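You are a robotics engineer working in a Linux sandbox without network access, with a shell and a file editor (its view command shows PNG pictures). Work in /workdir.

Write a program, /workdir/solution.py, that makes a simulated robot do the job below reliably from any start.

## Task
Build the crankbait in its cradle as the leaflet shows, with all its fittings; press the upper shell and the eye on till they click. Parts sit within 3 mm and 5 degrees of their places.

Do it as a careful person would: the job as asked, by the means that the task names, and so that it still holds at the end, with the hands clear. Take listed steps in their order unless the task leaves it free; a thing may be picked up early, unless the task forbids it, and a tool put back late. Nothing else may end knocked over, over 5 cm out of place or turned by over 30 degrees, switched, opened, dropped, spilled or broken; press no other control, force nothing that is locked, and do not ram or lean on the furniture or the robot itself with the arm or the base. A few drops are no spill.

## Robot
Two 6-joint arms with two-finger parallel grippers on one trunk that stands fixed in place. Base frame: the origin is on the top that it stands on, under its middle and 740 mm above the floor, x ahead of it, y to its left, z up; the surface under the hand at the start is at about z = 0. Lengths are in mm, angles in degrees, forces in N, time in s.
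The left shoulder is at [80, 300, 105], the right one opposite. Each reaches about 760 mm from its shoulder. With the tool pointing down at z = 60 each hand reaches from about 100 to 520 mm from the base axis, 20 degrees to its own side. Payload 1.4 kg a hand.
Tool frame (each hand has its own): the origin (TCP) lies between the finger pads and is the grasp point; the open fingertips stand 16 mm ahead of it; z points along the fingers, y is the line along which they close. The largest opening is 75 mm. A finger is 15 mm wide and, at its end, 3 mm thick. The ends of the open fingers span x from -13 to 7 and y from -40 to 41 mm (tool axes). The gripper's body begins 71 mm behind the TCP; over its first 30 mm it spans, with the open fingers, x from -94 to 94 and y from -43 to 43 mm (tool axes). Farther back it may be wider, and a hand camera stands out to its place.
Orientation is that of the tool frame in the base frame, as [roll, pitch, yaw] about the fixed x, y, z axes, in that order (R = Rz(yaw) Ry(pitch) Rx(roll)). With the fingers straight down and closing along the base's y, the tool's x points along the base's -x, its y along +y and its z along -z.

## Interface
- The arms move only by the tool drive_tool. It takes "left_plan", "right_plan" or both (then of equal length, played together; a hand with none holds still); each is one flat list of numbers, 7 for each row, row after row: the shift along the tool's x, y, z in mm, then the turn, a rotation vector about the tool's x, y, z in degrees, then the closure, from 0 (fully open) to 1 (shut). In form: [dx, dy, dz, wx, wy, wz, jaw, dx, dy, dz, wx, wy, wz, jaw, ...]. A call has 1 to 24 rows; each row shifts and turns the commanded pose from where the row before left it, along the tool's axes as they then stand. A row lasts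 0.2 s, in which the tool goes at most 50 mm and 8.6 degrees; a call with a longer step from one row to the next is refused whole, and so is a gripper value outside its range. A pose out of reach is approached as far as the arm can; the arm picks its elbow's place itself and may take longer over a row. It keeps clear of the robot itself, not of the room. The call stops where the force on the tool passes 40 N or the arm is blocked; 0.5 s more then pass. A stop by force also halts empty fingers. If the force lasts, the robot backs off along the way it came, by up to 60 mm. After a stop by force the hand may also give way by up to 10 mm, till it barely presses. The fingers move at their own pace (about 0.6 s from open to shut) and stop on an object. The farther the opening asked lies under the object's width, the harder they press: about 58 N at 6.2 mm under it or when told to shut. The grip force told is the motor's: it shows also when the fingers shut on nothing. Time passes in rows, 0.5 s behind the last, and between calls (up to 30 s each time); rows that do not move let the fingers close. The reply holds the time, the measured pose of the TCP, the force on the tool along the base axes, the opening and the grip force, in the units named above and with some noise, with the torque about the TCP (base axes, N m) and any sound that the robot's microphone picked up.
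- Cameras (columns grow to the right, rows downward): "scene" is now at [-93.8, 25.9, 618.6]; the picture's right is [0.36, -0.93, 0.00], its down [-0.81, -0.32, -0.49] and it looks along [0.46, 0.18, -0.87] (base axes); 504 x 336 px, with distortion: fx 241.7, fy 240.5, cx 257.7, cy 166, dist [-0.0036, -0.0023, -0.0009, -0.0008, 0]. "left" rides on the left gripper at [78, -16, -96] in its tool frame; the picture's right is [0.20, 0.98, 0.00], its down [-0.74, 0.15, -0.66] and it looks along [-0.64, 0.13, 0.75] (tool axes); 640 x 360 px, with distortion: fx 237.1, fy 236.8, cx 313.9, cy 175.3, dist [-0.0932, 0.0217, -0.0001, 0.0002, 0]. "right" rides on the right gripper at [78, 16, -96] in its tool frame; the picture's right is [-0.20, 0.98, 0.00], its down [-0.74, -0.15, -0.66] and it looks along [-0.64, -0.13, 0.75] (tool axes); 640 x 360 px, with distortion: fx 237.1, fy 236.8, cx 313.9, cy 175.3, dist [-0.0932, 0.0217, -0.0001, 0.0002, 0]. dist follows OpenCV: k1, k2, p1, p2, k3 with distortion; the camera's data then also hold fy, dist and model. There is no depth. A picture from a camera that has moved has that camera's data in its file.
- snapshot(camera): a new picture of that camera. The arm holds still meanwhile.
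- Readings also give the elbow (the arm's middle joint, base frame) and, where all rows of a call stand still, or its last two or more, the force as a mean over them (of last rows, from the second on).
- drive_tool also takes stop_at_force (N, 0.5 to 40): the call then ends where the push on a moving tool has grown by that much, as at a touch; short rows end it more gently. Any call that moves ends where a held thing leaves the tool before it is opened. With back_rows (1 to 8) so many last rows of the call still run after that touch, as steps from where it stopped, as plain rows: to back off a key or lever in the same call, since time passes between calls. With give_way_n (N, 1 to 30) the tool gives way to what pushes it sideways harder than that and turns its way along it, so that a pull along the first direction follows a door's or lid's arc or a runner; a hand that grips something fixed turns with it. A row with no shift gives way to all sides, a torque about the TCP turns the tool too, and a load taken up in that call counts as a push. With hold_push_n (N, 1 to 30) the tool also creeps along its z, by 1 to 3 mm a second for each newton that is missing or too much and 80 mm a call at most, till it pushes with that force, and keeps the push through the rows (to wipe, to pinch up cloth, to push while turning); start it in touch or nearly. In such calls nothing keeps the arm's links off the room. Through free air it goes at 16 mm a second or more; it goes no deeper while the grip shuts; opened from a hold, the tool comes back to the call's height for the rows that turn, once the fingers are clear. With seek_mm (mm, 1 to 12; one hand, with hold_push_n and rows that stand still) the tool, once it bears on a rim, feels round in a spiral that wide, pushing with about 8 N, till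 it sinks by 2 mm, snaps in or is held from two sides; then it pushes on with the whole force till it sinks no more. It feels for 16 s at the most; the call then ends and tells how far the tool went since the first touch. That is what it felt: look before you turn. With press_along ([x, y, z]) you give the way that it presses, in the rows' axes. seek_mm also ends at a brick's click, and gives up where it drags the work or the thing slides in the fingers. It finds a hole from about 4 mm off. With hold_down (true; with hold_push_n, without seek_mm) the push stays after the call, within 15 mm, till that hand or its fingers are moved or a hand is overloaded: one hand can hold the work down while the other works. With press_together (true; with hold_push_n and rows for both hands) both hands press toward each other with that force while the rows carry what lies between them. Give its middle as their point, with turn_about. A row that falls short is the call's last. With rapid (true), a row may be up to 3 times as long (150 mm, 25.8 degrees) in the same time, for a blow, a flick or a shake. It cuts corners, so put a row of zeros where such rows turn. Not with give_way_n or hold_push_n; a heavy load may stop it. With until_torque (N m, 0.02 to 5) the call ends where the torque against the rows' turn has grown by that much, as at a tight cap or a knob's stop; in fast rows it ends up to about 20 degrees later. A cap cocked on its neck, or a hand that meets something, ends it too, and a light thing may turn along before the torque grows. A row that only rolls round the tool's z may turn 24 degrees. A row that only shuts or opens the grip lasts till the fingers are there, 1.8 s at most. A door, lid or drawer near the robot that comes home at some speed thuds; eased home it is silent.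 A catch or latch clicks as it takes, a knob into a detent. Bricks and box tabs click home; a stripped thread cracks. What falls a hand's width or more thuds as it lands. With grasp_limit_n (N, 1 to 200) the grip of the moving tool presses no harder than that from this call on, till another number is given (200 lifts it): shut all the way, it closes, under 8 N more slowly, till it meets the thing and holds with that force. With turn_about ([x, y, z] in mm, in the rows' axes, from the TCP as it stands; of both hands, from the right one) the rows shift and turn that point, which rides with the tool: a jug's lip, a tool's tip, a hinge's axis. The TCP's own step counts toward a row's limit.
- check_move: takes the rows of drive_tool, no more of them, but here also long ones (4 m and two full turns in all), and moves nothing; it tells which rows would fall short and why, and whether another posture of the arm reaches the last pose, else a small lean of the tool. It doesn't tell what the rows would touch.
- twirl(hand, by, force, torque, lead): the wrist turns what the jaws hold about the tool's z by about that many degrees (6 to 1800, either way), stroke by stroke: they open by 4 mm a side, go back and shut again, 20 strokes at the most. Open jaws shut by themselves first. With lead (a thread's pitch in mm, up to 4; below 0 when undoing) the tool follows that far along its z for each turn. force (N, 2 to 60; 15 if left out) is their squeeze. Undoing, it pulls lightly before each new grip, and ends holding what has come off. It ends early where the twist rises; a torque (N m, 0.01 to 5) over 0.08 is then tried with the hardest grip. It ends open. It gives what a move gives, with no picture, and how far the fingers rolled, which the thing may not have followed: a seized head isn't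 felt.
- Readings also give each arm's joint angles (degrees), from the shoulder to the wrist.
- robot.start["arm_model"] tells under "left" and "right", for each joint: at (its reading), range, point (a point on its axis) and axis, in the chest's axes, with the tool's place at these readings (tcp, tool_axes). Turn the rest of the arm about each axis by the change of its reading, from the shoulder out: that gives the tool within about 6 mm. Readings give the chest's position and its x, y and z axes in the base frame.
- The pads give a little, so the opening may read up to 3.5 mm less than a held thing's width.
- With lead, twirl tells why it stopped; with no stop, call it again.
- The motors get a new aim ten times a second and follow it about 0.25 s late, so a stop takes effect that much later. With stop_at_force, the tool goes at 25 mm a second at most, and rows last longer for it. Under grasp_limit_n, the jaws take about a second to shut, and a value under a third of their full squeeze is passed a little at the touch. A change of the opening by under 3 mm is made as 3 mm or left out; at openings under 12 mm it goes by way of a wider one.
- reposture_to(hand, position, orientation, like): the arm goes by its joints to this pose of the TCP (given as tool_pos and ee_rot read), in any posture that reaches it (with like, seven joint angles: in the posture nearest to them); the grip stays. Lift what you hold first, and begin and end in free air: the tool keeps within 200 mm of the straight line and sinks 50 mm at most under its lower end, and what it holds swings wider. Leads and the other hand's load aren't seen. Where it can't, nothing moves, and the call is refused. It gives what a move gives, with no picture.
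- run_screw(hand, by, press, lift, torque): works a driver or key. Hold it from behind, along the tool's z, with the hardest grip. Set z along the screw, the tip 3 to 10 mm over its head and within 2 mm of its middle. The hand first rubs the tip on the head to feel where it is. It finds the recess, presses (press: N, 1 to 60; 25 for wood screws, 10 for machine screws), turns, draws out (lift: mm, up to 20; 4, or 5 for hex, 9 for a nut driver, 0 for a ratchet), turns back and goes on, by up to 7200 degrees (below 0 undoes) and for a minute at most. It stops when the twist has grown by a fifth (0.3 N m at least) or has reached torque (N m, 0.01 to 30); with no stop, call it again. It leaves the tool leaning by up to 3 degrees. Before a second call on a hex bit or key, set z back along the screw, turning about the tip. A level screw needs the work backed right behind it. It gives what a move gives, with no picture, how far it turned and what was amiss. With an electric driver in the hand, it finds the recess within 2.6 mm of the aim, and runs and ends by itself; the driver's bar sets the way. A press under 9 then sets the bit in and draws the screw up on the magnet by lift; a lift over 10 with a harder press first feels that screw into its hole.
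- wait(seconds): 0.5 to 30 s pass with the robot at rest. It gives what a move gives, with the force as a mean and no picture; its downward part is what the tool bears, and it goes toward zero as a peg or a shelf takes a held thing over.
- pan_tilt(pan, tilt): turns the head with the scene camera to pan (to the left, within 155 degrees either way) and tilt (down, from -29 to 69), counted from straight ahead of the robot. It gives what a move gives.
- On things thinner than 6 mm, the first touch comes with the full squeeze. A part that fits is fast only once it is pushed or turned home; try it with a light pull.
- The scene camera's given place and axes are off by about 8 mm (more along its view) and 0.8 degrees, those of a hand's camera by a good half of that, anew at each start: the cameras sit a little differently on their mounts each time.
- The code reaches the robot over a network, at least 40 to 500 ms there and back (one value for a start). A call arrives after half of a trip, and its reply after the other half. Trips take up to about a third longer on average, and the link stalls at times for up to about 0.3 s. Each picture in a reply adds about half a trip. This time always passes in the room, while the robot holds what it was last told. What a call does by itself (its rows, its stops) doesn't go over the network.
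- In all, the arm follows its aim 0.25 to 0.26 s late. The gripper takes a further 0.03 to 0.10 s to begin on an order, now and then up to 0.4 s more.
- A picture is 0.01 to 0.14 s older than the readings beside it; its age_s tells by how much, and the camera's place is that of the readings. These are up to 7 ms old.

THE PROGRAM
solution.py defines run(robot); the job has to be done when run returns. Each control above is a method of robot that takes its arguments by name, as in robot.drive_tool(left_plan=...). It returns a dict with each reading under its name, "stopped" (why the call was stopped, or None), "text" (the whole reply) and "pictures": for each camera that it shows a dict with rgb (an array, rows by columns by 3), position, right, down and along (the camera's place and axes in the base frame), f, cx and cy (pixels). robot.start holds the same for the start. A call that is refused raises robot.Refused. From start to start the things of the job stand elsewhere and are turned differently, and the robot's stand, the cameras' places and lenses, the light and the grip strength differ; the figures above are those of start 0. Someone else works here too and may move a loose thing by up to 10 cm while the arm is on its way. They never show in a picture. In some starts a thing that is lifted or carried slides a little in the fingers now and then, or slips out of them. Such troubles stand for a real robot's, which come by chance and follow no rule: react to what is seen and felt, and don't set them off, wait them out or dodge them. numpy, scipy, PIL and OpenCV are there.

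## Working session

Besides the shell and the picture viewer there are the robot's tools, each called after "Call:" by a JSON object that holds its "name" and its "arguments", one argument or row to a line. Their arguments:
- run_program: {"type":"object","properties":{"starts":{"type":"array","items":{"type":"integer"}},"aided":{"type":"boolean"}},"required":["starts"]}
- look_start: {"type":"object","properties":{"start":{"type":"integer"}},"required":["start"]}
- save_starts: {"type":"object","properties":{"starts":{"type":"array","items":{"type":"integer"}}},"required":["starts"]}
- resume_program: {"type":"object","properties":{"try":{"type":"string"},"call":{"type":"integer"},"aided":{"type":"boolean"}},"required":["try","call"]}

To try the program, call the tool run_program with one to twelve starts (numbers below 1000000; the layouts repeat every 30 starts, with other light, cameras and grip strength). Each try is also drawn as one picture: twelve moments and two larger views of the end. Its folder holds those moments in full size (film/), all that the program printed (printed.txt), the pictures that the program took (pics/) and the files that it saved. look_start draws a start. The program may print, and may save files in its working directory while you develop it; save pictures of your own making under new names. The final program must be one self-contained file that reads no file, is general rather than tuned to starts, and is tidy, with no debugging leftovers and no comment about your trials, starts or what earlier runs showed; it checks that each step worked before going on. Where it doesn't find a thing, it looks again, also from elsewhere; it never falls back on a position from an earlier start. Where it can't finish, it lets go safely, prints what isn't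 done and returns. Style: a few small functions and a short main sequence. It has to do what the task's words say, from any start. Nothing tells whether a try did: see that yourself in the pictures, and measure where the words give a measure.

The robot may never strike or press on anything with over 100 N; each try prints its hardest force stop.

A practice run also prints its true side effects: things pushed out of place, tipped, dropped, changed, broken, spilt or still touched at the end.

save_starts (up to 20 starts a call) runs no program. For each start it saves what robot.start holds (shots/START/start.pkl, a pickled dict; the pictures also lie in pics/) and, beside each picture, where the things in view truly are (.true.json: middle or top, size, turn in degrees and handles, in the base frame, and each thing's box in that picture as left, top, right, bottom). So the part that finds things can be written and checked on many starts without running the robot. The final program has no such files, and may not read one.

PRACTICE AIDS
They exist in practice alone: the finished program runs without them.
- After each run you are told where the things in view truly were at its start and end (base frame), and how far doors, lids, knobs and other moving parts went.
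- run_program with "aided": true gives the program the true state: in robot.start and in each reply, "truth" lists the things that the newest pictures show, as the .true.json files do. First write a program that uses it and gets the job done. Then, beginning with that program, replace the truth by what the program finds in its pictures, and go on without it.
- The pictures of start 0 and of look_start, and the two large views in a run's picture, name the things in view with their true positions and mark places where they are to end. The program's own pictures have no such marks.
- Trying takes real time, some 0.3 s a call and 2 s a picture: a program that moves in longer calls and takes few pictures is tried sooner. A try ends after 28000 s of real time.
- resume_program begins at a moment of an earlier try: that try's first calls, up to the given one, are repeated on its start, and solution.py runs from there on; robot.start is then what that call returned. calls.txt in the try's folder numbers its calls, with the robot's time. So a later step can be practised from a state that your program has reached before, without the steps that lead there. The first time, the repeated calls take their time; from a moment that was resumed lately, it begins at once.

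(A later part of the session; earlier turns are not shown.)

Call:
{"name": "run_program", "arguments": {
  "starts": [0,1,2,3,5,7,9,13,15,17,21,29],
  "aided": true
}}

```text
start 0: the program ran to its end; ended at 1467 s after 520 calls; force stops 0; side effects: none; picture: runs/019_start0/film.png
truly, at the start (base frame, mm): lure cradle middle [301.0, 139.0, 11.0], turned -46.0 degrees; lower lure shell middle [231.0, 495.0, 19.0], turned 2.0 degrees; ballast weight middle [384.0, -183.0, 22.0], turned 37.0 degrees; rattle capsule middle [368.0, -96.0, 22.0], turned -30.0 degrees; hook hanger middle [303.0, -32.0, 23.0], turned -91.0 degrees; ballast weight middle [474.0, 10.0, 7.0], turned 156.0 degrees; rattle capsule middle [345.0, -185.0, 22.0], turned -15.0 degrees; hook hanger middle [302.0, -81.0, 23.0], turned -91.0 degrees; diving lip middle [371.0, -48.0, 26.0], turned -91.0 degrees; tail fin middle [303.0, -148.0, 23.0], turned -91.0 degrees; upper lure shell middle [409.0, 503.0, 23.0], turned 58.0 degrees; lure eye middle [373.0, -144.0, 22.0], turned -91.0 degrees; lure shell board middle [348.0, 464.0, 9.0], turned -98.0 degrees; lure fittings board middle [364.0, -99.0, 11.0], turned -91.0 degrees; leaflet middle [595.0, 114.0, 133.0], turned -88.0 degrees; blue t-shirt middle [354.0, 687.0, 30.0], its own corners (two of the hem, then the upper outer ends) [[388.0, 800.0, 3.0], [296.0, 692.0, 2.0], [311.0, 678.0, 14.0], [429.0, 726.0, 1.0]], the middle of its top edge [325.0, 624.0, 5.0], 19% lying open
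truly, at the end (base frame, mm): lure cradle middle [301.0, 139.0, 11.0], turned -46.0 degrees; lower lure shell middle [293.0, 147.0, 19.0], turned -47.0 degrees; ballast weight middle [384.0, -183.0, 22.0], turned 37.0 degrees; rattle capsule middle [368.0, -96.0, 22.0], turned -30.0 degrees; hook hanger middle [261.0, 143.0, 22.0], turned -47.0 degrees; ballast weight middle [474.0, 10.0, 7.0], turned 156.0 degrees; rattle capsule middle [345.0, -185.0, 22.0], turned -15.0 degrees; hook hanger middle [293.0, 115.0, 22.0], turned -47.0 degrees; diving lip middle [178.0, 15.0, 1.0], turned 165.0 degrees; tail fin middle [303.0, -148.0, 23.0], turned -91.0 degrees; upper lure shell middle [409.0, 503.0, 23.0], turned 58.0 degrees; lure eye middle [373.0, -144.0, 22.0], turned -91.0 degrees; lure fittings board middle [364.0, -99.0, 11.0], turned -91.0 degrees; lure shell board middle [348.0, 464.0, 9.0], turned -98.0 degrees; blue t-shirt middle [354.0, 687.0, 30.0], its own corners (two of the hem, then the upper outer ends) [[388.0, 800.0, 3.0], [296.0, 692.0, 2.0], [311.0, 678.0, 14.0], [429.0, 726.0, 1.0]], the middle of its top edge [325.0, 624.0, 5.0], 19% lying open; leaflet middle [595.0, 114.0, 133.0], turned -88.0 degrees
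#67 lower shell
   work True [0.2 0.5 0.6]
#101 hanger 1
   plain True [ 0.1 -0.6 -0.5]
   in seat? hanger 1 [-0.2  0.1 -2.5] [-0.5  1.5  0.1]
   plain False [ 1.5 -0.5  3. ]
   plain True [ 0.5 -0.3 -0.1]
   in seat? hanger 1 [0.5 0.6 0.6] [ 4.5  0.4 -0.4]
   plain False [-2.1 -0.3  2.2]
   plain True [-0.2 -0.3 -0. ]
   in seat? hanger 1 [-0.3  0.7 -2.7] [-1.2  0.8 -0.7]
   plain True [ 0.3 -0.3 -0.7]
   in seat? hanger 1 [0.4 0.  1.6] [ 4.4 -3.2 -0.6]
   plain False [ 1.7 -1.6  4.6]
   plain False [ 0.9 -0.9  4.2]
   plain False [-0.  -1.2  3.5]
   plain True [ 0.4 -0.2 -0.2]
#353 hanger 2
   hook True [0.7 0.8 0. ]
   in seat? hanger 2 [-0.2  0.4  0.5] [ 4.8 -0.6 -0.6]
   hook True [-0.1 -0.4  0.4]
   in seat? hanger 2 [-0.2  0.5  1.2] [-0.8 -6.8 -0.9]
   hook True [ 0.6 -0.2  0.1]
#442 lip
   work True [0.6 0.1 2.6]
   in seat? lip [ 2.2  0.2 -0.6] [ 0.2 -0.3  1.7]
the lip is not where it was; trying again
the lip is not where it was; trying again
the right arm does not reach there; trying again
cap
cpu 327

start 1: the program ran to its end; ended at 1109 s after 319 calls; force stops 0; side effects: none; picture: runs/019_start1/film.png
truly, at the start (base frame, mm): lure cradle middle [360.0, -94.0, 11.0], turned -21.0 degrees; lower lure shell middle [162.0, 161.0, 19.0], turned -152.0 degrees; ballast weight middle [360.0, -420.0, 10.0], turned 92.0 degrees; rattle capsule middle [455.0, -332.0, 22.0], turned -152.0 degrees; hook hanger middle [294.0, -224.0, 23.0], turned -90.0 degrees; ballast weight middle [404.0, -393.0, 10.0], turned -161.0 degrees; rattle capsule middle [387.0, -288.0, 22.0], turned -112.0 degrees; hook hanger middle [294.0, -274.0, 23.0], turned -90.0 degrees; diving lip middle [362.0, -239.0, 26.0], turned -90.0 degrees; tail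 fin middle [296.0, -341.0, 23.0], turned -90.0 degrees; upper lure shell middle [368.0, 320.0, 19.0], turned 146.0 degrees; lure eye middle [366.0, -335.0, 22.0], turned -90.0 degrees; lure fittings board middle [356.0, -290.0, 11.0], turned -90.0 degrees; lure shell board middle [278.0, 243.0, 9.0], turned -78.0 degrees; blue t-shirt middle [354.0, 487.0, 30.0], its own corners (two of the hem, then the upper outer ends) [[388.0, 600.0, 3.0], [296.0, 492.0, 2.0], [311.0, 478.0, 14.0], [429.0, 526.0, 1.0]], the middle of its top edge [325.0, 424.0, 5.0], 19% lying open; leaflet middle [619.0, -95.0, 133.0], turned -87.0 degrees
truly, at the end (base frame, mm): lure cradle middle [356.0, -44.0, 11.0], turned -23.0 degrees; lower lure shell middle [162.0, -20.0, 10.0], turned 91.0 degrees; ballast weight middle [360.0, -420.0, 10.0], turned 92.0 degrees; rattle capsule middle [455.0, -332.0, 22.0], turned -152.0 degrees; hook hanger middle [294.0, -224.0, 23.0], turned -90.0 degrees; ballast weight middle [404.0, -393.0, 10.0], turned -161.0 degrees; rattle capsule middle [387.0, -288.0, 22.0], turned -112.0 degrees; hook hanger middle [294.0, -274.0, 23.0], turned -90.0 degrees; diving lip middle [362.0, -239.0, 26.0], turned -90.0 degrees; tail fin middle [296.0, -341.0, 23.0], turned -90.0 degrees; upper lure shell middle [368.0, 320.0, 19.0], turned 146.0 degrees; lure eye middle [366.0, -335.0, 22.0], turned -90.0 degrees; lure shell board middle [278.0, 243.0, 9.0], turned -78.0 degrees; lure fittings board middle [356.0, -290.0, 11.0], turned -90.0 degrees; blue t-shirt middle [354.0, 487.0, 30.0], its own corners (two of the hem, then the upper outer ends) [[388.0, 600.0, 3.0], [296.0, 492.0, 2.0], [311.0, 478.0, 14.0], [429.0, 526.0, 1.0]], the middle of its top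 edge [325.0, 424.0, 5.0], 19% lying open
#67 lower shell
  #228 lower shell stopped in row 1 (right hand): the held thing left []
the lower shell slipped out; trying again
the lower shell is not where it was; trying again
the lower shell is not where it was; trying again
  #266 lower shell stopped in row 5 (right hand): the held thing left []
the lower shell slipped out; trying again
GIVEN UP the lower shell would not go in
Stopped: the lower shell would not go in. Not done: lower shell, weight 1, weight 2, rattle 1, rattle 2, hanger 1, hanger 2, lip, fin, upper shell, eye
cpu 350

start 2: the simulator could not run this start; take another

start 3: the program did not end by itself; ended at 141 s after 61 calls; force stops 0; side effects: none; picture: runs/019_start3/film.png
truly, at the start (base frame, mm): lure cradle middle [354.0, -40.0, 11.0], turned -4.0 degrees; lower lure shell middle [149.0, 185.0, 22.0], turned -86.0 degrees; ballast weight middle [231.0, -311.0, 10.0], turned -148.0 degrees; rattle capsule middle [450.0, -390.0, 10.0], turned 90.0 degrees; hook hanger middle [319.0, -178.0, 23.0], turned -96.0 degrees; ballast weight middle [354.0, -202.0, 22.0], turned 48.0 degrees; rattle capsule middle [441.0, -253.0, 22.0], turned -84.0 degrees; hook hanger middle [314.0, -228.0, 23.0], turned -96.0 degrees; diving lip middle [385.0, -200.0, 26.0], turned -96.0 degrees; tail fin middle [309.0, -294.0, 23.0], turned -96.0 degrees; upper lure shell middle [345.0, 208.0, 23.0], turned 109.0 degrees; lure eye middle [379.0, -296.0, 22.0], turned -96.0 degrees; lure fittings board middle [374.0, -250.0, 11.0], turned -96.0 degrees; lure shell board middle [264.0, 216.0, 9.0], turned -113.0 degrees; blue t-shirt middle [354.0, 487.0, 30.0], its own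 corners (two of the hem, then the upper outer ends) [[388.0, 600.0, 3.0], [296.0, 492.0, 2.0], [311.0, 478.0, 14.0], [429.0, 526.0, 1.0]], the middle of its top edge [325.0, 424.0, 5.0], 19% lying open; leaflet middle [614.0, -121.0, 133.0], turned -91.0 degrees
truly, at the end (base frame, mm): lure cradle middle [354.0, -40.0, 11.0], turned -4.0 degrees; lower lure shell middle [149.0, 185.0, 22.0], turned -86.0 degrees; ballast weight middle [231.0, -311.0, 10.0], turned -148.0 degrees; rattle capsule middle [450.0, -390.0, 10.0], turned 90.0 degrees; hook hanger middle [319.0, -178.0, 23.0], turned -96.0 degrees; ballast weight middle [354.0, -202.0, 22.0], turned 48.0 degrees; rattle capsule middle [441.0, -253.0, 22.0], turned -84.0 degrees; hook hanger middle [314.0, -228.0, 23.0], turned -96.0 degrees; diving lip middle [385.0, -200.0, 26.0], turned -96.0 degrees; tail fin middle [309.0, -294.0, 23.0], turned -96.0 degrees; upper lure shell middle [345.0, 208.0, 23.0], turned 109.0 degrees; lure eye middle [379.0, -296.0, 22.0], turned -96.0 degrees; lure shell board middle [264.0, 216.0, 9.0], turned -113.0 degrees; blue t-shirt middle [354.0, 487.0, 30.0], its own corners (two of the hem, then the upper outer ends) [[388.0, 600.0, 3.0], [296.0, 492.0, 2.0], [311.0, 478.0, 14.0], [429.0, 526.0, 1.0]], the middle of its top edge [325.0, 424.0, 5.0], 19% lying open; lure fittings board middle [374.0, -250.0, 11.0], turned -96.0 degrees

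start 5: the simulator could not run this start; take another

start 7: the program ran to its end; ended at 1776 s after 520 calls; force stops 1, the hardest at 41 N; side effects: crank upper is still touched; crank tail is still touched; picture: runs/019_start7/film.png
truly, at the start (base frame, mm): lure cradle middle [277.0, 186.0, 11.0], turned 0.0 degrees; lower lure shell middle [313.0, 498.0, 17.0], turned -13.0 degrees; ballast weight middle [335.0, -208.0, 22.0], turned -55.0 degrees; ballast weight middle [421.0, -102.0, 10.0], turned -48.0 degrees; rattle capsule middle [385.0, -82.0, 10.0], turned -153.0 degrees; diving lip middle [351.0, -115.0, 26.0], turned -122.0 degrees; tail fin middle [242.0, -167.0, 23.0], turned -122.0 degrees; upper lure shell middle [328.0, 336.0, 24.0], turned 81.0 degrees; lure shell board middle [309.0, 391.0, 9.0], turned -99.0 degrees; lure fittings board middle [319.0, -155.0, 11.0], turned -122.0 degrees; leaflet middle [578.0, 119.0, 133.0], turned -89.0 degrees; blue t-shirt middle [304.0, 637.0, 30.0], its own corners (two of the hem, then the upper outer ends) [[338.0, 750.0, 3.0], [246.0, 642.0, 2.0], [261.0, 628.0, 14.0], [379.0, 676.0, 1.0]], the middle of its top edge [275.0, 574.0, 5.0], 19% lying open
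truly, at the end (base frame, mm): lure cradle middle [277.0, 186.0, 11.0], turned 0.0 degrees; lower lure shell middle [265.0, 187.0, 20.0], turned 0.0 degrees; ballast weight middle [335.0, -208.0, 22.0], turned -55.0 degrees; rattle capsule middle [295.0, -232.0, 22.0], turned 172.0 degrees; hook hanger middle [245.0, 147.0, 11.0], turned 7.0 degrees; ballast weight middle [421.0, -102.0, 10.0], turned -48.0 degrees; rattle capsule middle [385.0, -82.0, 10.0], turned -153.0 degrees; hook hanger middle [299.0, 160.0, 17.0], turned -6.0 degrees; diving lip middle [185.0, 146.0, 11.0], turned -157.0 degrees; tail fin middle [195.0, -349.0, 217.0], turned 166.0 degrees; upper lure shell middle [229.0, 169.0, 31.0], turned 10.0 degrees; lure eye middle [304.0, -199.0, 22.0], turned -122.0 degrees; lure shell board middle [309.0, 391.0, 9.0], turned -99.0 degrees; lure fittings board middle [319.0, -155.0, 11.0], turned -122.0 degrees; leaflet middle [578.0, 119.0, 133.0], turned -89.0 degrees
#57 lower shell
   work True [ 0.1 -0.4  0.1]
#87 hanger 1
   plain False [-0.1  1.3  2.1]
   plain False [1.9 2.5 4.4]
the right arm does not reach there; trying again
   plain True [-0.3 -2.6  1. ]
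   in seat? hanger 1 [0.1 0.1 1.9] [ 0.8 11.7 -1.8]
the fingers missed the hanger 1; trying again
   plain True [ 0.3 -1.   1.1]
no hand can move the hanger 1; trying again
no hand can move the hanger 1; trying again
the fingers missed the hanger 1; trying again
no hand can move the hanger 1; trying again
no hand can move the hanger 1; trying again
no hand can move the hanger 1; trying again
no hand can move the hanger 1; trying again
GIVEN UP the hanger 1 would not go in
#255 hanger 2
   work True [-0.2  0.8  0. ]
   hook True [-0.2  0.8  0. ]
#284 lip
   work True [ 3.1  1.2 -1.2]
no hand can move the lip; trying again
no hand can move the lip; trying again
no hand can move the lip; trying again
no hand can move the lip; trying again
no hand can move the lip; trying again
no hand can move the lip; trying again
no hand can move the lip; trying again
no hand can move the lip; trying again
no hand can move the lip; trying again
no hand can move the lip; trying again
no hand can move the lip; trying again
GIVEN UP the lip would not go in
#363 fin
   plain False [0.5 1.6 3.2]
   hook False [ 1.3 -1.4  4. ]
no hand can move the fin; trying again
no hand can move the fin; trying again
no hand can move the fin; trying again
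no hand can move the fin; trying again
no hand can move the fin; trying again
no hand can move the fin; trying again
no hand can move the fin; trying again
no hand can move the fin; trying again
no hand can move the fin; trying again
no hand can move the fin; trying again
no hand can move the fin; trying again
no hand can move the fin; trying again
GIVEN UP the fin would not go in
#416 upper shell
   work True [-0.3  0.5  5.6]
   in seat? upper shell [ 0.5 -0.1  4.6] [2.5 0.8 0.6]
  #501 upper shell stopped in row 12 (left hand): the force on the to []
the fingers missed the upper shell; trying again
cap
cpu 411

start 9: the program did not end by itself; ended at 240 s after 80 calls; force stops 0; side effects: crank lower is still touched; picture: runs/019_start9/film.png
truly, at the start (base frame, mm): lure cradle middle [290.0, 66.0, 11.0], turned -57.0 degrees; lower lure shell middle [236.0, 297.0, 10.0], turned 113.0 degrees; ballast weight middle [475.0, -212.0, 10.0], turned -122.0 degrees; rattle capsule middle [398.0, -287.0, 10.0], turned 119.0 degrees; hook hanger middle [228.0, -161.0, 23.0], turned -73.0 degrees; ballast weight middle [470.0, -274.0, 10.0], turned -154.0 degrees; rattle capsule middle [336.0, -194.0, 22.0], turned 28.0 degrees; hook hanger middle [243.0, -208.0, 23.0], turned -73.0 degrees; diving lip middle [298.0, -155.0, 26.0], turned -73.0 degrees; tail fin middle [264.0, -272.0, 23.0], turned -73.0 degrees; upper lure shell middle [427.0, 348.0, 25.0], turned -88.0 degrees; lure eye middle [330.0, -246.0, 22.0], turned -73.0 degrees; lure shell board middle [377.0, 345.0, 9.0], turned -87.0 degrees; lure fittings board middle [307.0, -206.0, 11.0], turned -73.0 degrees; blue t-shirt middle [354.0, 587.0, 30.0], its own corners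 (two of the hem, then the upper outer ends) [[388.0, 700.0, 3.0], [296.0, 592.0, 2.0], [311.0, 578.0, 14.0], [429.0, 626.0, 1.0]], the middle of its top edge [325.0, 524.0, 5.0], 19% lying open; leaflet middle [606.0, 44.0, 133.0], turned -90.0 degrees
truly, at the end (base frame, mm): lure cradle middle [290.0, 66.0, 11.0], turned -57.0 degrees; lower lure shell middle [284.0, 75.0, 23.0], turned -58.0 degrees; ballast weight middle [475.0, -212.0, 10.0], turned -122.0 degrees; rattle capsule middle [398.0, -287.0, 10.0], turned 119.0 degrees; hook hanger middle [228.0, -161.0, 23.0], turned -73.0 degrees; ballast weight middle [470.0, -274.0, 10.0], turned -154.0 degrees; rattle capsule middle [336.0, -194.0, 22.0], turned 28.0 degrees; hook hanger middle [243.0, -208.0, 23.0], turned -73.0 degrees; diving lip middle [298.0, -155.0, 26.0], turned -73.0 degrees; tail fin middle [264.0, -272.0, 23.0], turned -73.0 degrees; upper lure shell middle [427.0, 348.0, 25.0], turned -88.0 degrees; lure eye middle [330.0, -246.0, 22.0], turned -73.0 degrees; lure fittings board middle [307.0, -206.0, 11.0], turned -73.0 degrees; lure shell board middle [377.0, 345.0, 9.0], turned -87.0 degrees; leaflet middle [606.0, 44.0, 133.0], turned -90.0 degrees
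#55 lower shell

start 13: the program ran to its end; ended at 1674 s after 480 calls; force stops 0; side effects: crank hanger1 is still touched; picture: runs/019_start13/film.png
truly, at the start (base frame, mm): lure cradle middle [292.0, 168.0, 11.0], turned -52.0 degrees; lower lure shell middle [161.0, 548.0, 10.0], turned -108.0 degrees; ballast weight middle [469.0, -120.0, 10.0], turned 115.0 degrees; rattle capsule middle [391.0, -66.0, 22.0], turned 133.0 degrees; hook hanger middle [275.0, -11.0, 23.0], turned -103.0 degrees; ballast weight middle [479.0, -45.0, 10.0], turned 100.0 degrees; rattle capsule middle [214.0, -15.0, 5.0], turned 78.0 degrees; hook hanger middle [264.0, -60.0, 23.0], turned -103.0 degrees; diving lip middle [338.0, -41.0, 26.0], turned -103.0 degrees; tail fin middle [251.0, -125.0, 23.0], turned -103.0 degrees; upper lure shell middle [381.0, 461.0, 18.0], turned 113.0 degrees; leaflet middle [614.0, 199.0, 133.0], turned -88.0 degrees; lure shell board middle [263.0, 450.0, 9.0], turned -111.0 degrees; lure fittings board middle [321.0, -89.0, 11.0], turned -103.0 degrees; blue t-shirt middle [354.0, 687.0, 30.0], its own corners (two of the hem, then the upper outer ends) [[388.0, 800.0, 3.0], [296.0, 692.0, 2.0], [311.0, 678.0, 14.0], [429.0, 726.0, 1.0]], the middle of its top edge [325.0, 624.0, 5.0], 19% lying open
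truly, at the end (base frame, mm): lure cradle middle [292.0, 168.0, 11.0], turned -52.0 degrees; lower lure shell middle [285.0, 177.0, 20.0], turned -53.0 degrees; ballast weight middle [469.0, -120.0, 10.0], turned 115.0 degrees; rattle capsule middle [391.0, -66.0, 22.0], turned 133.0 degrees; hook hanger middle [250.0, 173.0, 20.0], turned -54.0 degrees; ballast weight middle [479.0, -45.0, 10.0], turned 100.0 degrees; rattle capsule middle [214.0, -15.0, 5.0], turned 78.0 degrees; hook hanger middle [412.0, 96.0, 81.0], turned -105.0 degrees; diving lip middle [338.0, -41.0, 26.0], turned -103.0 degrees; tail fin middle [251.0, -125.0, 23.0], turned -103.0 degrees; upper lure shell middle [381.0, 461.0, 18.0], turned 113.0 degrees; lure eye middle [321.0, -135.0, 22.0], turned -103.0 degrees; lure fittings board middle [321.0, -89.0, 11.0], turned -103.0 degrees; leaflet middle [614.0, 199.0, 133.0], turned -88.0 degrees; lure shell board middle [263.0, 450.0, 9.0], turned -111.0 degrees
#60 lower shell
   work True [-0.3  0.4  0.2]
#116 hanger 1
   plain False [-1.7 -0.6  2.8]
   plain False [-1.8  0.5  2.3]
   plain False [-1.   0.3  1.9]
   plain True [-0.3  0.2 -0.8]
   in seat? hanger 1 [-0.5 -1.   2.3] [ 0.6  3.9 -2.1]
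   plain False [0.4 0.8 3.3]
   plain True [-0.1  0.4  0.1]
   in seat? hanger 1 [ 0.3 -0.   1.9] [ 3.6 -4.3 -3.5]
  #251 hanger 1 stopped in row 5 (left hand): the held thing left  []
the hanger 1 slipped out; trying again
the hanger 1 is not where it was; trying again
no hand can move the hanger 1; trying again
the hanger 1 is not to be found; trying again
no hand can move the hanger 1; trying again
no hand can move the hanger 1; trying again
no hand can move the hanger 1; trying again
no hand can move the hanger 1; trying again
no hand can move the hanger 1; trying again
GIVEN UP the hanger 1 would not go in
#434 hanger 2
the hanger 2 is not to be found; trying again
lve(T)[0])
    ~~~~~^^^^^^^^^^^^^^^^^^^^^^^^^^^^^
  File "solution.py", line 1059, in swing
    cloud = np.vstack([cloud, *(moved(arm.load.offset, solid) for solid in arm.load.shape.solids)])
                      ^^^^^^^^^^^^^^^^^^^^^^^^^^^^^^^^^^^^^^^^^^^^^^^^^^^^^^^^^^^^^^^^^^^^^^^^^^^^
  File "solution.py", line 1059, in <genexpr>
    cloud = np.vstack([cloud, *(moved(arm.load.offset, solid) for solid in arm.load.shape.solids)])
                                ~~~~~^^^^^^^^^^^^^^^^^^^^^^^^
  File "solution.py", line 63, in moved
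    return np.asarray(points, float) @ T[:3, :3].T + T[:3, 3]
                                       ~^^^^^^^^
TypeError: 'NoneType' object is not subscriptable

cpu 450

start 15: the program ran to its end; ended at 1088 s after 342 calls; force stops 0; side effects: none; picture: runs/019_start15/film.png
truly, at the start (base frame, mm): lure cradle middle [382.0, 142.0, 11.0], turned 131.0 degrees; lower lure shell middle [154.0, 411.0, 16.0], turned -97.0 degrees; ballast weight middle [472.0, -118.0, 10.0], turned 177.0 degrees; rattle capsule middle [386.0, -74.0, 22.0], turned -63.0 degrees; hook hanger middle [272.0, -47.0, 23.0], turned -107.0 degrees; ballast weight middle [428.0, -85.0, 22.0], turned 168.0 degrees; rattle capsule middle [357.0, -135.0, 22.0], turned -48.0 degrees; hook hanger middle [258.0, -95.0, 23.0], turned -107.0 degrees; diving lip middle [333.0, -81.0, 26.0], turned -107.0 degrees; tail fin middle [241.0, -160.0, 23.0], turned -107.0 degrees; upper lure shell middle [348.0, 495.0, 23.0], turned 64.0 degrees; lure fittings board middle [313.0, -129.0, 11.0], turned -107.0 degrees; lure shell board middle [274.0, 452.0, 9.0], turned -95.0 degrees; leaflet middle [625.0, 147.0, 133.0], turned -92.0 degrees; blue t-shirt middle [354.0, 687.0, 30.0], its own corners (two of the hem, then the upper outer ends) [[388.0, 800.0, 3.0], [296.0, 692.0, 2.0], [311.0, 678.0, 14.0], [429.0, 726.0, 1.0]], the middle of its top edge [325.0, 624.0, 5.0], 19% lying open
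truly, at the end (base frame, mm): lure cradle middle [325.0, 192.0, 11.0], turned 129.0 degrees; lower lure shell middle [185.0, 25.0, 10.0], turned -136.0 degrees; ballast weight middle [472.0, -118.0, 10.0], turned 177.0 degrees; hook hanger middle [272.0, -47.0, 23.0], turned -107.0 degrees; ballast weight middle [428.0, -85.0, 22.0], turned 168.0 degrees; rattle capsule middle [357.0, -135.0, 22.0], turned -48.0 degrees; hook hanger middle [258.0, -95.0, 23.0], turned -107.0 degrees; diving lip middle [333.0, -81.0, 26.0], turned -107.0 degrees; tail fin middle [241.0, -160.0, 23.0], turned -107.0 degrees; upper lure shell middle [348.0, 495.0, 23.0], turned 64.0 degrees; lure shell board middle [274.0, 452.0, 9.0], turned -95.0 degrees; lure fittings board middle [313.0, -129.0, 11.0], turned -107.0 degrees; blue t-shirt middle [354.0, 687.0, 30.0], its own corners (two of the hem, then the upper outer ends) [[388.0, 800.0, 3.0], [296.0, 692.0, 2.0], [311.0, 678.0, 14.0], [429.0, 726.0, 1.0]], the middle of its top edge [325.0, 624.0, 5.0], 19% lying open
#64 lower shell
  #201 lower shell stopped in row 5 (left hand): the held thing left  []
the lower shell slipped out; trying again
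  #292 lower shell stopped in row 8 (left hand): the held thing left  []
the lower shell slipped out; trying again
GIVEN UP the lower shell would not go in
Stopped: the lower shell would not go in. Not done: lower shell, weight 1, weight 2, rattle 1, rattle 2, hanger 1, hanger 2, lip, fin, upper shell, eye
cpu 247

start 17: the program ran to its end; ended at 1923 s after 520 calls; force stops 1, the hardest at 40 N; side effects: none; picture: runs/019_start17/film.png
truly, at the start (base frame, mm): lure cradle middle [359.0, -131.0, 11.0], turned 6.0 degrees; lower lure shell middle [194.0, 42.0, 19.0], turned 42.0 degrees; ballast weight middle [479.0, -434.0, 22.0], turned 165.0 degrees; rattle capsule middle [455.0, -290.0, 10.0], turned -98.0 degrees; hook hanger middle [320.0, -373.0, 23.0], turned -92.0 degrees; ballast weight middle [419.0, -428.0, 22.0], turned -172.0 degrees; hook hanger middle [318.0, -423.0, 23.0], turned -92.0 degrees; diving lip middle [387.0, -390.0, 26.0], turned -92.0 degrees; tail fin middle [318.0, -490.0, 23.0], turned -92.0 degrees; upper lure shell middle [394.0, 127.0, 19.0], turned 112.0 degrees; lure eye middle [388.0, -486.0, 22.0], turned -92.0 degrees; blue t-shirt middle [354.0, 387.0, 30.0], its own corners (two of the hem, then the upper outer ends) [[388.0, 500.0, 3.0], [296.0, 392.0, 2.0], [311.0, 378.0, 14.0], [429.0, 426.0, 1.0]], the middle of its top edge [325.0, 324.0, 5.0], 19% lying open; lure fittings board middle [380.0, -441.0, 11.0], turned -92.0 degrees; lure shell board middle [300.0, 135.0, 9.0], turned -79.0 degrees; leaflet middle [617.0, -136.0, 133.0], turned -92.0 degrees; striped lure body middle [443.0, 640.0, 36.0], turned -90.0 degrees
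truly, at the end (base frame, mm): lure cradle middle [359.0, -131.0, 11.0], turned 6.0 degrees; lower lure shell middle [347.0, -132.0, 20.0], turned 6.0 degrees; ballast weight middle [479.0, -434.0, 22.0], turned 165.0 degrees; rattle capsule middle [455.0, -290.0, 10.0], turned -98.0 degrees; hook hanger middle [97.0, -248.0, 7.0], turned -91.0 degrees; ballast weight middle [419.0, -428.0, 22.0], turned -172.0 degrees; rattle capsule middle [239.0, -380.0, 10.0], turned 156.0 degrees; hook hanger middle [378.0, -167.0, 11.0], turned 14.0 degrees; diving lip middle [280.0, -167.0, 24.0], turned -130.0 degrees; tail fin middle [441.0, -123.0, 22.0], turned 5.0 degrees; upper lure shell middle [394.0, 127.0, 19.0], turned 112.0 degrees; lure eye middle [388.0, -486.0, 22.0], turned -92.0 degrees; lure shell board middle [300.0, 135.0, 9.0], turned -79.0 degrees; blue t-shirt middle [354.0, 387.0, 30.0], its own corners (two of the hem, then the upper outer ends) [[388.0, 500.0, 3.0], [296.0, 392.0, 2.0], [311.0, 378.0, 14.0], [429.0, 426.0, 1.0]], the middle of its top edge [325.0, 324.0, 5.0], 19% lying open; lure fittings board middle [380.0, -441.0, 11.0], turned -92.0 degrees; leaflet middle [617.0, -136.0, 133.0], turned -92.0 degrees
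#65 lower shell
the fingers missed the lower shell; trying again
   work True [-0.7 -0.7  0.2]
#123 hanger 1
no hand can move the hanger 1; trying again
no hand can move the hanger 1; trying again
no hand can move the hanger 1; trying again
no hand can move the hanger 1; trying again
no hand can move the hanger 1; trying again
no hand can move the hanger 1; trying again
no hand can move the hanger 1; trying again
no hand can move the hanger 1; trying again
no hand can move the hanger 1; trying again
no hand can move the hanger 1; trying again
no hand can move the hanger 1; trying again
no hand can move the hanger 1; trying again
GIVEN UP the hanger 1 would not go in
#136 hanger 2
  #137 hanger 2  ['heard: thud']
  #149 hanger 2 stopped in row 3 (right hand): the force on the to []
   hook True [ 2.4 -1.8  1.6]
the hanger 2 is not to be found; trying again
no hand can move the hanger 2; trying again
no hand can move the hanger 2; trying again
no hand can move the hanger 2; trying again
no hand can move the hanger 2; trying again
no hand can move the hanger 2; trying again
no hand can move the hanger 2; trying again
no hand can move the hanger 2; trying again
no hand can move the hanger 2; trying again
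GIVEN UP the hanger 2 would not go in
#421 lip
   work True [-2.1 -0.2  0.3]
   in seat? lip [ 2.2 -0.6  0.9] [0.9 0.2 1.1]
   work True [ 1.2 -1.6  0.3]
#481 fin
   plain True [ 0.1 -0.5  0.6]
#510 upper shell
cap
cpu 422

start 21: the program ran to its end; ended at 1697 s after 520 calls; force stops 0; side effects: crank upper is still touched; picture: runs/019_start21/film.png
truly, at the start (base frame, mm): lure cradle middle [315.0, 169.0, 11.0], turned -1.0 degrees; lower lure shell middle [187.0, 409.0, 17.0], turned -97.0 degrees; ballast weight middle [352.0, -189.0, 10.0], turned 147.0 degrees; rattle capsule middle [279.0, -1.0, 22.0], turned 113.0 degrees; hook hanger middle [247.0, 9.0, 23.0], turned -112.0 degrees; ballast weight middle [361.0, 18.0, 7.0], turned -20.0 degrees; rattle capsule middle [390.0, -92.0, 10.0], turned 76.0 degrees; hook hanger middle [228.0, -38.0, 23.0], turned -112.0 degrees; diving lip middle [304.0, -30.0, 26.0], turned -112.0 degrees; tail fin middle [206.0, -100.0, 23.0], turned -112.0 degrees; upper lure shell middle [371.0, 402.0, 22.0], turned 100.0 degrees; lure eye middle [273.0, -121.0, 22.0], turned -112.0 degrees; lure shell board middle [304.0, 455.0, 9.0], turned -71.0 degrees; leaflet middle [587.0, 164.0, 133.0], turned -81.0 degrees; lure fittings board middle [280.0, -76.0, 11.0], turned -112.0 degrees; blue t-shirt middle [354.0, 687.0, 30.0], its own corners (two of the hem, then the upper outer ends) [[388.0, 800.0, 3.0], [296.0, 692.0, 2.0], [311.0, 678.0, 14.0], [429.0, 726.0, 1.0]], the middle of its top edge [325.0, 624.0, 5.0], 19% lying open
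truly, at the end (base frame, mm): lure cradle middle [315.0, 169.0, 11.0], turned -1.0 degrees; lower lure shell middle [304.0, 169.0, 20.0], turned 0.0 degrees; ballast weight middle [352.0, -189.0, 10.0], turned 147.0 degrees; rattle capsule middle [279.0, -1.0, 22.0], turned 113.0 degrees; hook hanger middle [188.0, -345.0, 1.0], turned -107.0 degrees; ballast weight middle [361.0, 18.0, 7.0], turned -20.0 degrees; rattle capsule middle [390.0, -92.0, 10.0], turned 76.0 degrees; hook hanger middle [328.0, 142.0, 20.0], turned 5.0 degrees; diving lip middle [129.0, 6.0, 1.0], turned -180.0 degrees; tail fin middle [398.0, 169.0, 22.0], turned 0.0 degrees; upper lure shell middle [307.0, 168.0, 68.0], turned 0.0 degrees; lure eye middle [273.0, -121.0, 22.0], turned -112.0 degrees; lure fittings board middle [280.0, -76.0, 11.0], turned -112.0 degrees; leaflet middle [587.0, 164.0, 133.0], turned -81.0 degrees; lure shell board middle [304.0, 455.0, 9.0], turned -71.0 degrees
#62 lower shell
   work True [ 0.2 -0.1  0.2]
#116 hanger 1
no hand can move the hanger 1; trying again
no hand can move the hanger 1; trying again
no hand can move the hanger 1; trying again
no hand can move the hanger 1; trying again
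no hand can move the hanger 1; trying again
no hand can move the hanger 1; trying again
no hand can move the hanger 1; trying again
no hand can move the hanger 1; trying again
no hand can move the hanger 1; trying again
no hand can move the hanger 1; trying again
no hand can move the hanger 1; trying again
no hand can move the hanger 1; trying again
GIVEN UP the hanger 1 would not go in
#129 hanger 2
  #130 hanger 2  ['heard: thud']
   work True [ 0.2 -0.  -0.2]
   hook True [ 0.2 -0.  -0.2]
   in seat? hanger 2 [ 0.4 -0.   1.8] [ 5.6  2.  -0. ]
   hook True [-0.2 -1.9  2.4]
   in seat? hanger 2 [-0.7  1.9 -0.1] [12.9 -0.7  0. ]
the hanger 2 is not where it was; trying again
the hanger 2 is not where it was; trying again
the fingers missed the hanger 2; trying again
the right arm was stopped on its way; trying again
the right arm was stopped on its way; trying again
the right arm was stopped on its way; trying again
the right arm was stopped on its way; trying again
the right arm was stopped on its way; trying again
the right arm was stopped on its way; trying again
GIVEN UP the hanger 2 would not go in
#295 lip
   work False [-1.1  3.8 10.7]
   work False [-0.7  0.2  9.1]
   work False [-1.1 -3.2  8.6]
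no hand can move the lip; trying again
no hand can move the lip; trying again
no hand can move the lip; trying again
no hand can move the lip; trying again
no hand can move the lip; trying again
no hand can move the lip; trying again
no hand can move the lip; trying again
no hand can move the lip; trying again
no hand can move the lip; trying again
no hand can move the lip; trying again
no hand can move the lip; trying again
GIVEN UP the lip would not go in
#412 fin
   hook False [1.4 0.7 1.8]
   plain True [0.9 0.3 0.5]
#458 upper shell
  #474 upper shell stopped in row 6 (left hand): the held thing left  []
the upper shell slipped out; trying again
   work True [ 1.4 -0.3  1.7]
   in seat? upper shell [2.  0.4 0.2] [-1.  -0.9  0.2]
cap
cpu 410

start 29: the program did not end by itself; ended at 148 s after 65 calls; force stops 0; side effects: none; picture: runs/019_start29/film.png
truly, at the start (base frame, mm): lure cradle middle [317.0, 188.0, 11.0], turned 123.0 degrees; lower lure shell middle [324.0, 482.0, 28.0], turned 73.0 degrees; ballast weight middle [390.0, 6.0, 10.0], turned -88.0 degrees; rattle capsule middle [236.0, -31.0, 10.0], turned -59.0 degrees; hook hanger middle [296.0, -31.0, 23.0], turned -91.0 degrees; ballast weight middle [483.0, -95.0, 10.0], turned 17.0 degrees; rattle capsule middle [348.0, -107.0, 22.0], turned -139.0 degrees; hook hanger middle [295.0, -81.0, 23.0], turned -91.0 degrees; diving lip middle [364.0, -47.0, 26.0], turned -91.0 degrees; tail fin middle [297.0, -148.0, 23.0], turned -91.0 degrees; upper lure shell middle [506.0, 496.0, 13.0], turned -90.0 degrees; lure eye middle [367.0, -143.0, 22.0], turned -91.0 degrees; lure shell board middle [383.0, 443.0, 9.0], turned -87.0 degrees; lure fittings board middle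 [357.0, -98.0, 11.0], turned -91.0 degrees; leaflet middle [617.0, 172.0, 133.0], turned -88.0 degrees; blue t-shirt middle [354.0, 687.0, 30.0], its own corners (two of the hem, then the upper outer ends) [[388.0, 800.0, 3.0], [296.0, 692.0, 2.0], [311.0, 678.0, 14.0], [429.0, 726.0, 1.0]], the middle of its top edge [325.0, 624.0, 5.0], 19% lying open
truly, at the end (base frame, mm): lure cradle middle [317.0, 188.0, 11.0], turned 123.0 degrees; lower lure shell middle [324.0, 482.0, 28.0], turned 73.0 degrees; ballast weight middle [390.0, 6.0, 10.0], turned -88.0 degrees; rattle capsule middle [236.0, -31.0, 10.0], turned -59.0 degrees; hook hanger middle [296.0, -31.0, 23.0], turned -91.0 degrees; ballast weight middle [483.0, -95.0, 10.0], turned 17.0 degrees; rattle capsule middle [348.0, -107.0, 22.0], turned -139.0 degrees; hook hanger middle [295.0, -81.0, 23.0], turned -91.0 degrees; diving lip middle [364.0, -47.0, 26.0], turned -91.0 degrees; tail fin middle [297.0, -148.0, 23.0], turned -91.0 degrees; upper lure shell middle [506.0, 496.0, 13.0], turned -90.0 degrees; lure eye middle [367.0, -143.0, 22.0], turned -91.0 degrees; blue t-shirt middle [354.0, 687.0, 30.0], its own corners (two of the hem, then the upper outer ends) [[388.0, 800.0, 3.0], [296.0, 692.0, 2.0], [311.0, 678.0, 14.0], [429.0, 726.0, 1.0]], the middle of its top edge [325.0, 624.0, 5.0], 19% lying open; lure shell board middle [383.0, 443.0, 9.0], turned -87.0 degrees; lure fittings board middle [357.0, -98.0, 11.0], turned -91.0 degrees
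```

```bash
cd /workdir; dmesg 2>/dev/null | grep -i -E "oom|killed" | tail -5; ls runs/019_start3 runs/019_start0 | head -30; tail -3 runs/019_start3/printed.txt; tail -2 runs/019_start3/calls.txt | cut -c1-200; du -sh runs
```

```text
runs/019_start0:
calls.txt
film
film.png
log.pkl
pics
printed.txt
solution.py

runs/019_start3:
calls.txt
film
film.png
pics
printed.txt
solution.py
60 140.8 s drive_tool
61 141.1 s snapshot
2.9G	runs
```

```bash
cd /workdir; python3 lv.py 019_start1/ 60 230 2>&1 | cut -c1-190 | head -70
```

```text
Traceback (most recent call last):
  File "/workdir/lv.py", line 14, in <module>
    L=load(sys.argv[1]); a,b=int(sys.argv[2]),int(sys.argv[3]); mode=sys.argv[4] if len(sys.argv)>4 else ''; ims=[]
  File "/workdir/lv.py", line 5, in load
    def load(run): return pickle.load(open(sorted(glob.glob(f'runs/{run}*/log.pkl'),key=len)[0],'rb'))
                                           ~~~~~~~~~~~~~~~~~~~~~~~~~~~~~~~~~~~~~~~~~~~~~~~~~^^^
IndexError: list index out of range
```

```bash
cd /workdir; python3 lv.py 019_start1 60 230 2>&1 | cut -c1-190 | head -70
```

```text
#61  view1108<survey r tip [ 420.2 -444.9  145.2] o25.2 F-1.8  
#63  view1108<survey r tip [ 520.4 -290.7  126.4] o25.2 F-0.6  
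#65  view1108<survey r tip [ 196.4 -494.1  101.4] o25.2 F0.9  
#67  view1108<landmark r tip [ 365.2 -302.   129.1] o25.2 F-0.7  
#69 lower shell view1108<examine r tip [183.4 124.2 107.8] o25.2 F-0.2  fit [156.  189.3  29.6] y-153.3 t7.6 s1.00 n392 true [162, 161, 19] y-152 t7
#71 lower shell view1108<examine r tip [101.  117.6  89.4] o25.2 F0.6  fit [153.4 187.   29. ] y-153.3 t7.2 s0.99 n482 true [162, 161, 19] y-152 t7
#74 lower shell refit1384<pick r tip [166.7 190.6  63.3] o66.6 F0.1  fit [148.9 189.9  28.3] y-153.1 t7.5 s0.90 n369 true [162, 161, 19] y-152 t7
#76 lower shell refit1384<pick r tip [163.5 195.8  40.1] o66.6 F1.5  fit [149.5 188.3  28.3] y-153.2 t7.5 s0.81 n396 true [162, 161, 19] y-152 t7
#79 lower shell pick1449<advance r tip [163.2 194.7  19.6] o52.7 F-0.4  
#81 lower shell track1399<pick r tip [163.8 195.   54.8] o52.7 F-2.3  fit [150.8 188.   63.4] y-153.1 t7.5 s0.79 n363 true [161, 161, 54] y-152 t7
#83 lower shell track1399<set_down r tip [182.   47.2  17.2] o52.7 F-0.3 b fit [168.1  47.7  27.1] y-178.7 t3.7 s0.84 n364 true [166, 32, 21] y-178 t4
#85 lower shell track1399<set_down r tip [172.6  54.4   6.1] o52.7 F-0.9 b fit [158.9  54.7  16.4] y179.7 t0.3 s0.96 n364 true [158, 39, 10] y-180 t0
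#90 lower shell view1108<examine r tip [172.6  51.   90.8] o64.6 F0.2  fit [158.5  53.1  13.8] y178.9 t0.4 s0.99 n478 true [157, 38, 10] y180 t0
#92 lower shell view1108<examine r tip [152.8  38.1  97.3] o64.6 F-1.7  fit [154.2  58.5  14.3] y179.2 t0.8 s1.00 n482 true [157, 38, 10] y180 t0
#95 lower shell refit1384<pick r tip [170.5  59.9  46.7] o67.7 F1.2  fit [151.4  53.7  13.3] y179.1 t0.5 s1.00 n431 true [157, 38, 10] y180 t0
#97 lower shell refit1384<pick r tip [168.1  53.7  23. ] o67.7 F0.7  fit [152.3  52.4  13.7] y178.9 t0.5 s0.99 n391 true [157, 38, 10] y180 t0
#100 lower shell pick1449<advance r tip [168.4  52.9   6.1] o52.7 F0.5  
#102 lower shell track1399<pick r tip [167.7  53.4  39.2] o52.7 F-0.9  fit [152.4  52.9  46.7] y-179.3 t0.6 s0.89 n309 true [158, 38, 43] y-179 t0
#105 lower shell track1399<insert r tip [333.3 -64.9  53.8] o52.7 F-0.9 b fit [347.4 -70.3  61.7] y-22.0 t1.4 s0.92 n308 true [346, -84, 58] y-21 t2
#107 lower shell track1399<set_down r tip [178.4  19.5  28.3] o52.7 F0.9  fit [189.3  30.3  35.8] y44.1 t0.7 s0.99 n308 true [191, 16, 32] y45 t1
#109 lower shell track1399<set_down r tip [180.1  20.    8.5] o52.7 F-0.7  fit [190.6  31.1  16. ] y45.1 t0.2 s0.99 n308 true [192, 18, 12] y46 t1
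#114 lower shell view1108<examine r tip [213.   21.8  91.4] o64.6 F0.7  fit [191.5  30.5  13.7] y44.6 t0.4 s0.99 n482 true [191, 17, 10] y45 t0
#116 lower shell view1108<examine r tip [172.   15.5  93.6] o64.6 F2.2 b fit [191.5  33.4  15.5] y44.9 t0.3 s0.99 n466 true [191, 17, 10] y45 t0
#119 lower shell refit1384<pick r tip [179.5  21.6  45.2] o67.7 F-0.5  fit [190.3  29.6  13.5] y44.7 t0.7 s1.00 n446 true [191, 17, 10] y45 t0
#121 lower shell refit1384<pick r tip [177.7  17.8  23.6] o67.7 F0.2  fit [189.3  30.2  13.8] y44.9 t0.6 s0.99 n389 true [191, 17, 10] y45 t0
#125 lower shell pick1449<advance r tip [177.4  18.1   6.6] o52.7 F0.1  
#127 lower shell track1399<pick r tip [178.   19.2  40.1] o52.7 F-1.1  fit [189.2  31.3  47.4] y46.2 t0.8 s0.98 n301 true [191, 17, 43] y47 t0
#129 lower shell track1399<insert r tip [333.  -64.3  57.3] o52.7 F-1.2 b fit [348.2 -70.2  65.2] y-22.2 t1.0 s0.92 n301 true [348, -84, 62] y-21 t1
#131 lower shell track1399<set_down r tip [179.4  20.5  28.1] o52.7 F-0.1  fit [191.1  32.1  35.8] y44.2 t0.8 s0.98 n301 true [193, 18, 32] y45 t1
#133 lower shell track1399<set_down r tip [178.6  18.9   8.2] o52.7 F-0.4  fit [190.   30.8  15.7] y45.1 t0.3 s0.99 n300 true [192, 17, 11] y46 t0
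#138 lower shell view1108<examine r tip [213.4  22.8  90.7] o64.6 F1.1  fit [190.9  30.   13.6] y44.9 t0.4 s0.99 n482 true [191, 17, 10] y46 t0
#140 lower shell view1108<examine r tip [171.8  16.1  94. ] o64.6 F0.3 b fit [191.2  33.3  15.3] y45.1 t0.4 s0.98 n464 true [191, 17, 10] y46 t0
#143 lower shell refit1384<pick r tip [178.8  21.3  46.3] o67.7 F-1.2  fit [190.2  30.2  13. ] y44.9 t0.5 s1.00 n450 true [191, 17, 10] y46 t0
#145 lower shell refit1384<pick r tip [177.9  19.1  24. ] o67.7 F-0.2  fit [189.2  30.7  13.6] y45.0 t0.5 s0.99 n391 true [191, 17, 10] y46 t0
#149 lower shell pick1449<advance r tip [177.6  19.2   6.3] o52.7 F0.9  
#151 lower shell track1399<pick r tip [178.3  20.3  40. ] o52.7 F0.0  fit [189.6  32.1  47.2] y45.5 t0.4 s0.99 n301 true [191, 18, 43] y46 t0
#153 lower shell track1399<insert r tip [332.8 -65.   56.4] o52.7 F-0.3 b fit [347.9 -71.   62.6] y-22.3 t1.9 s0.92 n319 true [348, -85, 60] y-21 t2
#155 lower shell track1399<set_down r tip [178.9  20.7  30.6] o52.7 F0.4  fit [190.3  32.   37.5] y44.1 t1.0 s0.98 n319 true [192, 17, 34] y44 t1
#157 lower shell track1399<set_down r tip [178.7  19.   10.3] o52.7 F-2.3  fit [189.9  30.5  17. ] y44.9 t0.1 s0.99 n319 true [192, 17, 13] y46 t0
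#162 lower shell view1108<examine r tip [213.4  21.8  90.8] o64.6 F-0.4  fit [190.4  28.5  13.3] y45.0 t0.6 s0.99 n482 true [191, 16, 10] y46 t0
#164 lower shell view1108<examine r tip [172.4  15.9  93.7] o64.6 F0.8 b fit [191.1  31.9  15.3] y45.2 t0.4 s0.98 n462 true [191, 16, 10] y46 t0
#167 lower shell refit1384<pick r tip [179.7  19.8  45. ] o67.7 F0.3  fit [190.6  29.   12.9] y44.9 t0.5 s1.00 n444 true [191, 16, 10] y46 t0
#169 lower shell refit1384<pick r tip [179.2  16.2  22.9] o67.7 F-0.3  fit [189.6  29.4  13.5] y45.1 t0.3 s0.99 n389 true [191, 16, 10] y46 t0
#173 lower shell pick1449<advance r tip [177.4  16.    5. ] o53.0 F0.1  
#175 lower shell track1399<pick r tip [178.2  16.7  39.7] o53.0 F-1.8  fit [190.5  29.8  48.2] y46.0 t0.5 s0.95 n294 true [192, 16, 44] y47 t0
#177 lower shell track1399<insert r tip [331.  -64.3  57.7] o53.0 F1.1 b fit [347.4 -70.9  66.9] y-22.5 t1.5 s0.92 n294 true [348, -85, 64] y-22 t2
#179 lower shell track1399<set_down r tip [177.9  18.6  28.6] o52.7 F-0.6  fit [190.6  31.1  35.5] y44.3 t3.9 s0.99 n309 true [193, 17, 32] y45 t4
#181 lower shell track1399<set_down r tip [178.8  18.1   8.8] o52.7 F-0.3  fit [190.8  30.5  16.9] y44.9 t0.2 s0.99 n309 true [192, 16, 13] y46 t0
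#186 lower shell view1108<examine r tip [213.4  23.7  90.5] o64.9 F2.7  fit [191.2  29.7  13.2] y44.8 t0.9 s0.99 n482 true [192, 17, 10] y46 t0
#188 lower shell view1108<examine r tip [173.1  17.8  92.7] o64.9 F1.9 b fit [191.8  33.1  15. ] y45.0 t0.4 s0.98 n462 true [192, 17, 10] y46 t0
#191 lower shell refit1384<pick r tip [178.8  21.2  45.6] o64.9 F-1.3  fit [190.9  30.5  13.2] y44.8 t0.4 s1.00 n442 true [192, 17, 10] y46 t0
#193 lower shell refit1384<pick r tip [178.4  17.7  24.1] o64.9 F0.9  fit [190.7  30.7  13.3] y44.9 t0.3 s0.99 n389 true [192, 17, 10] y46 t0
#197 lower shell pick1449<advance r tip [177.8  18.5   4.9] o53.0 F-0.1  
#199 lower shell track1399<pick r tip [178.2  19.6  38. ] o53.0 F0.3  fit [190.4  32.1  46.5] y45.1 t0.4 s0.96 n297 true [192, 18, 43] y46 t0
#201 lower shell track1399<insert r tip [331.2 -64.3  57. ] o52.7 F0.0 b fit [347.2 -70.7  65.1] y-22.2 t1.2 s0.92 n300 true [348, -84, 63] y-21 t1
#203 lower shell track1399<set_down r tip [177.1  19.2  28.9] o52.7 F-0.1  fit [189.2  31.2  37.4] y44.3 t0.7 s0.98 n300 true [191, 17, 34] y45 t1
#205 lower shell track1399<set_down r tip [177.9  18.9   8.6] o52.7 F-0.5  fit [189.9  31.1  16.9] y45.1 t0.1 s0.99 n301 true [192, 17, 13] y46 t0
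#210 lower shell view1108<examine r tip [214.5  24.5  90.4] o64.9 F-0.4  fit [190.9  29.1  13.2] y45.0 t0.6 s0.99 n482 true [192, 17, 10] y46 t0
#212 lower shell view1108<examine r tip [170.7  21.8  93.3] o64.9 F-0.6 b fit [192.4  32.4  14.5] y45.3 t0.4 s1.00 n472 true [192, 17, 10] y46 t0
#215 lower shell refit1384<pick r tip [180.6  21.   45.5] o64.9 F0.2  fit [191.2  30.3  12.6] y45.0 t0.6 s1.00 n446 true [192, 17, 10] y46 t0
#217 lower shell refit1384<pick r tip [178.8  18.9  23.8] o64.9 F-0.6  fit [190.1  30.6  13.1] y45.1 t0.4 s0.99 n393 true [192, 17, 10] y46 t0
#221 lower shell pick1449<advance r tip [178.   17.9   4.7] o53.0 F0.0  
#223 lower shell track1399<pick r tip [179.   19.5  38.5] o52.7 F-1.3  fit [191.1  32.1  45.4] y45.3 t4.6 s0.98 n309 true [192, 18, 42] y46 t4
#225 lower shell track1399<insert r tip [331.9 -64.3  57.3] o52.7 F0.3 b fit [347.4 -70.6  65.8] y-22.6 t0.9 s0.94 n309 true [348, -84, 63] y-22 t1
#227 lower shell track1399<set_down r tip [178.7  19.7  30.1] o53.0 F0.1  fit [191.   32.7  37.4] y44.1 t10.1 s0.18 n352 true [189, 20, 10] y38 t0
```

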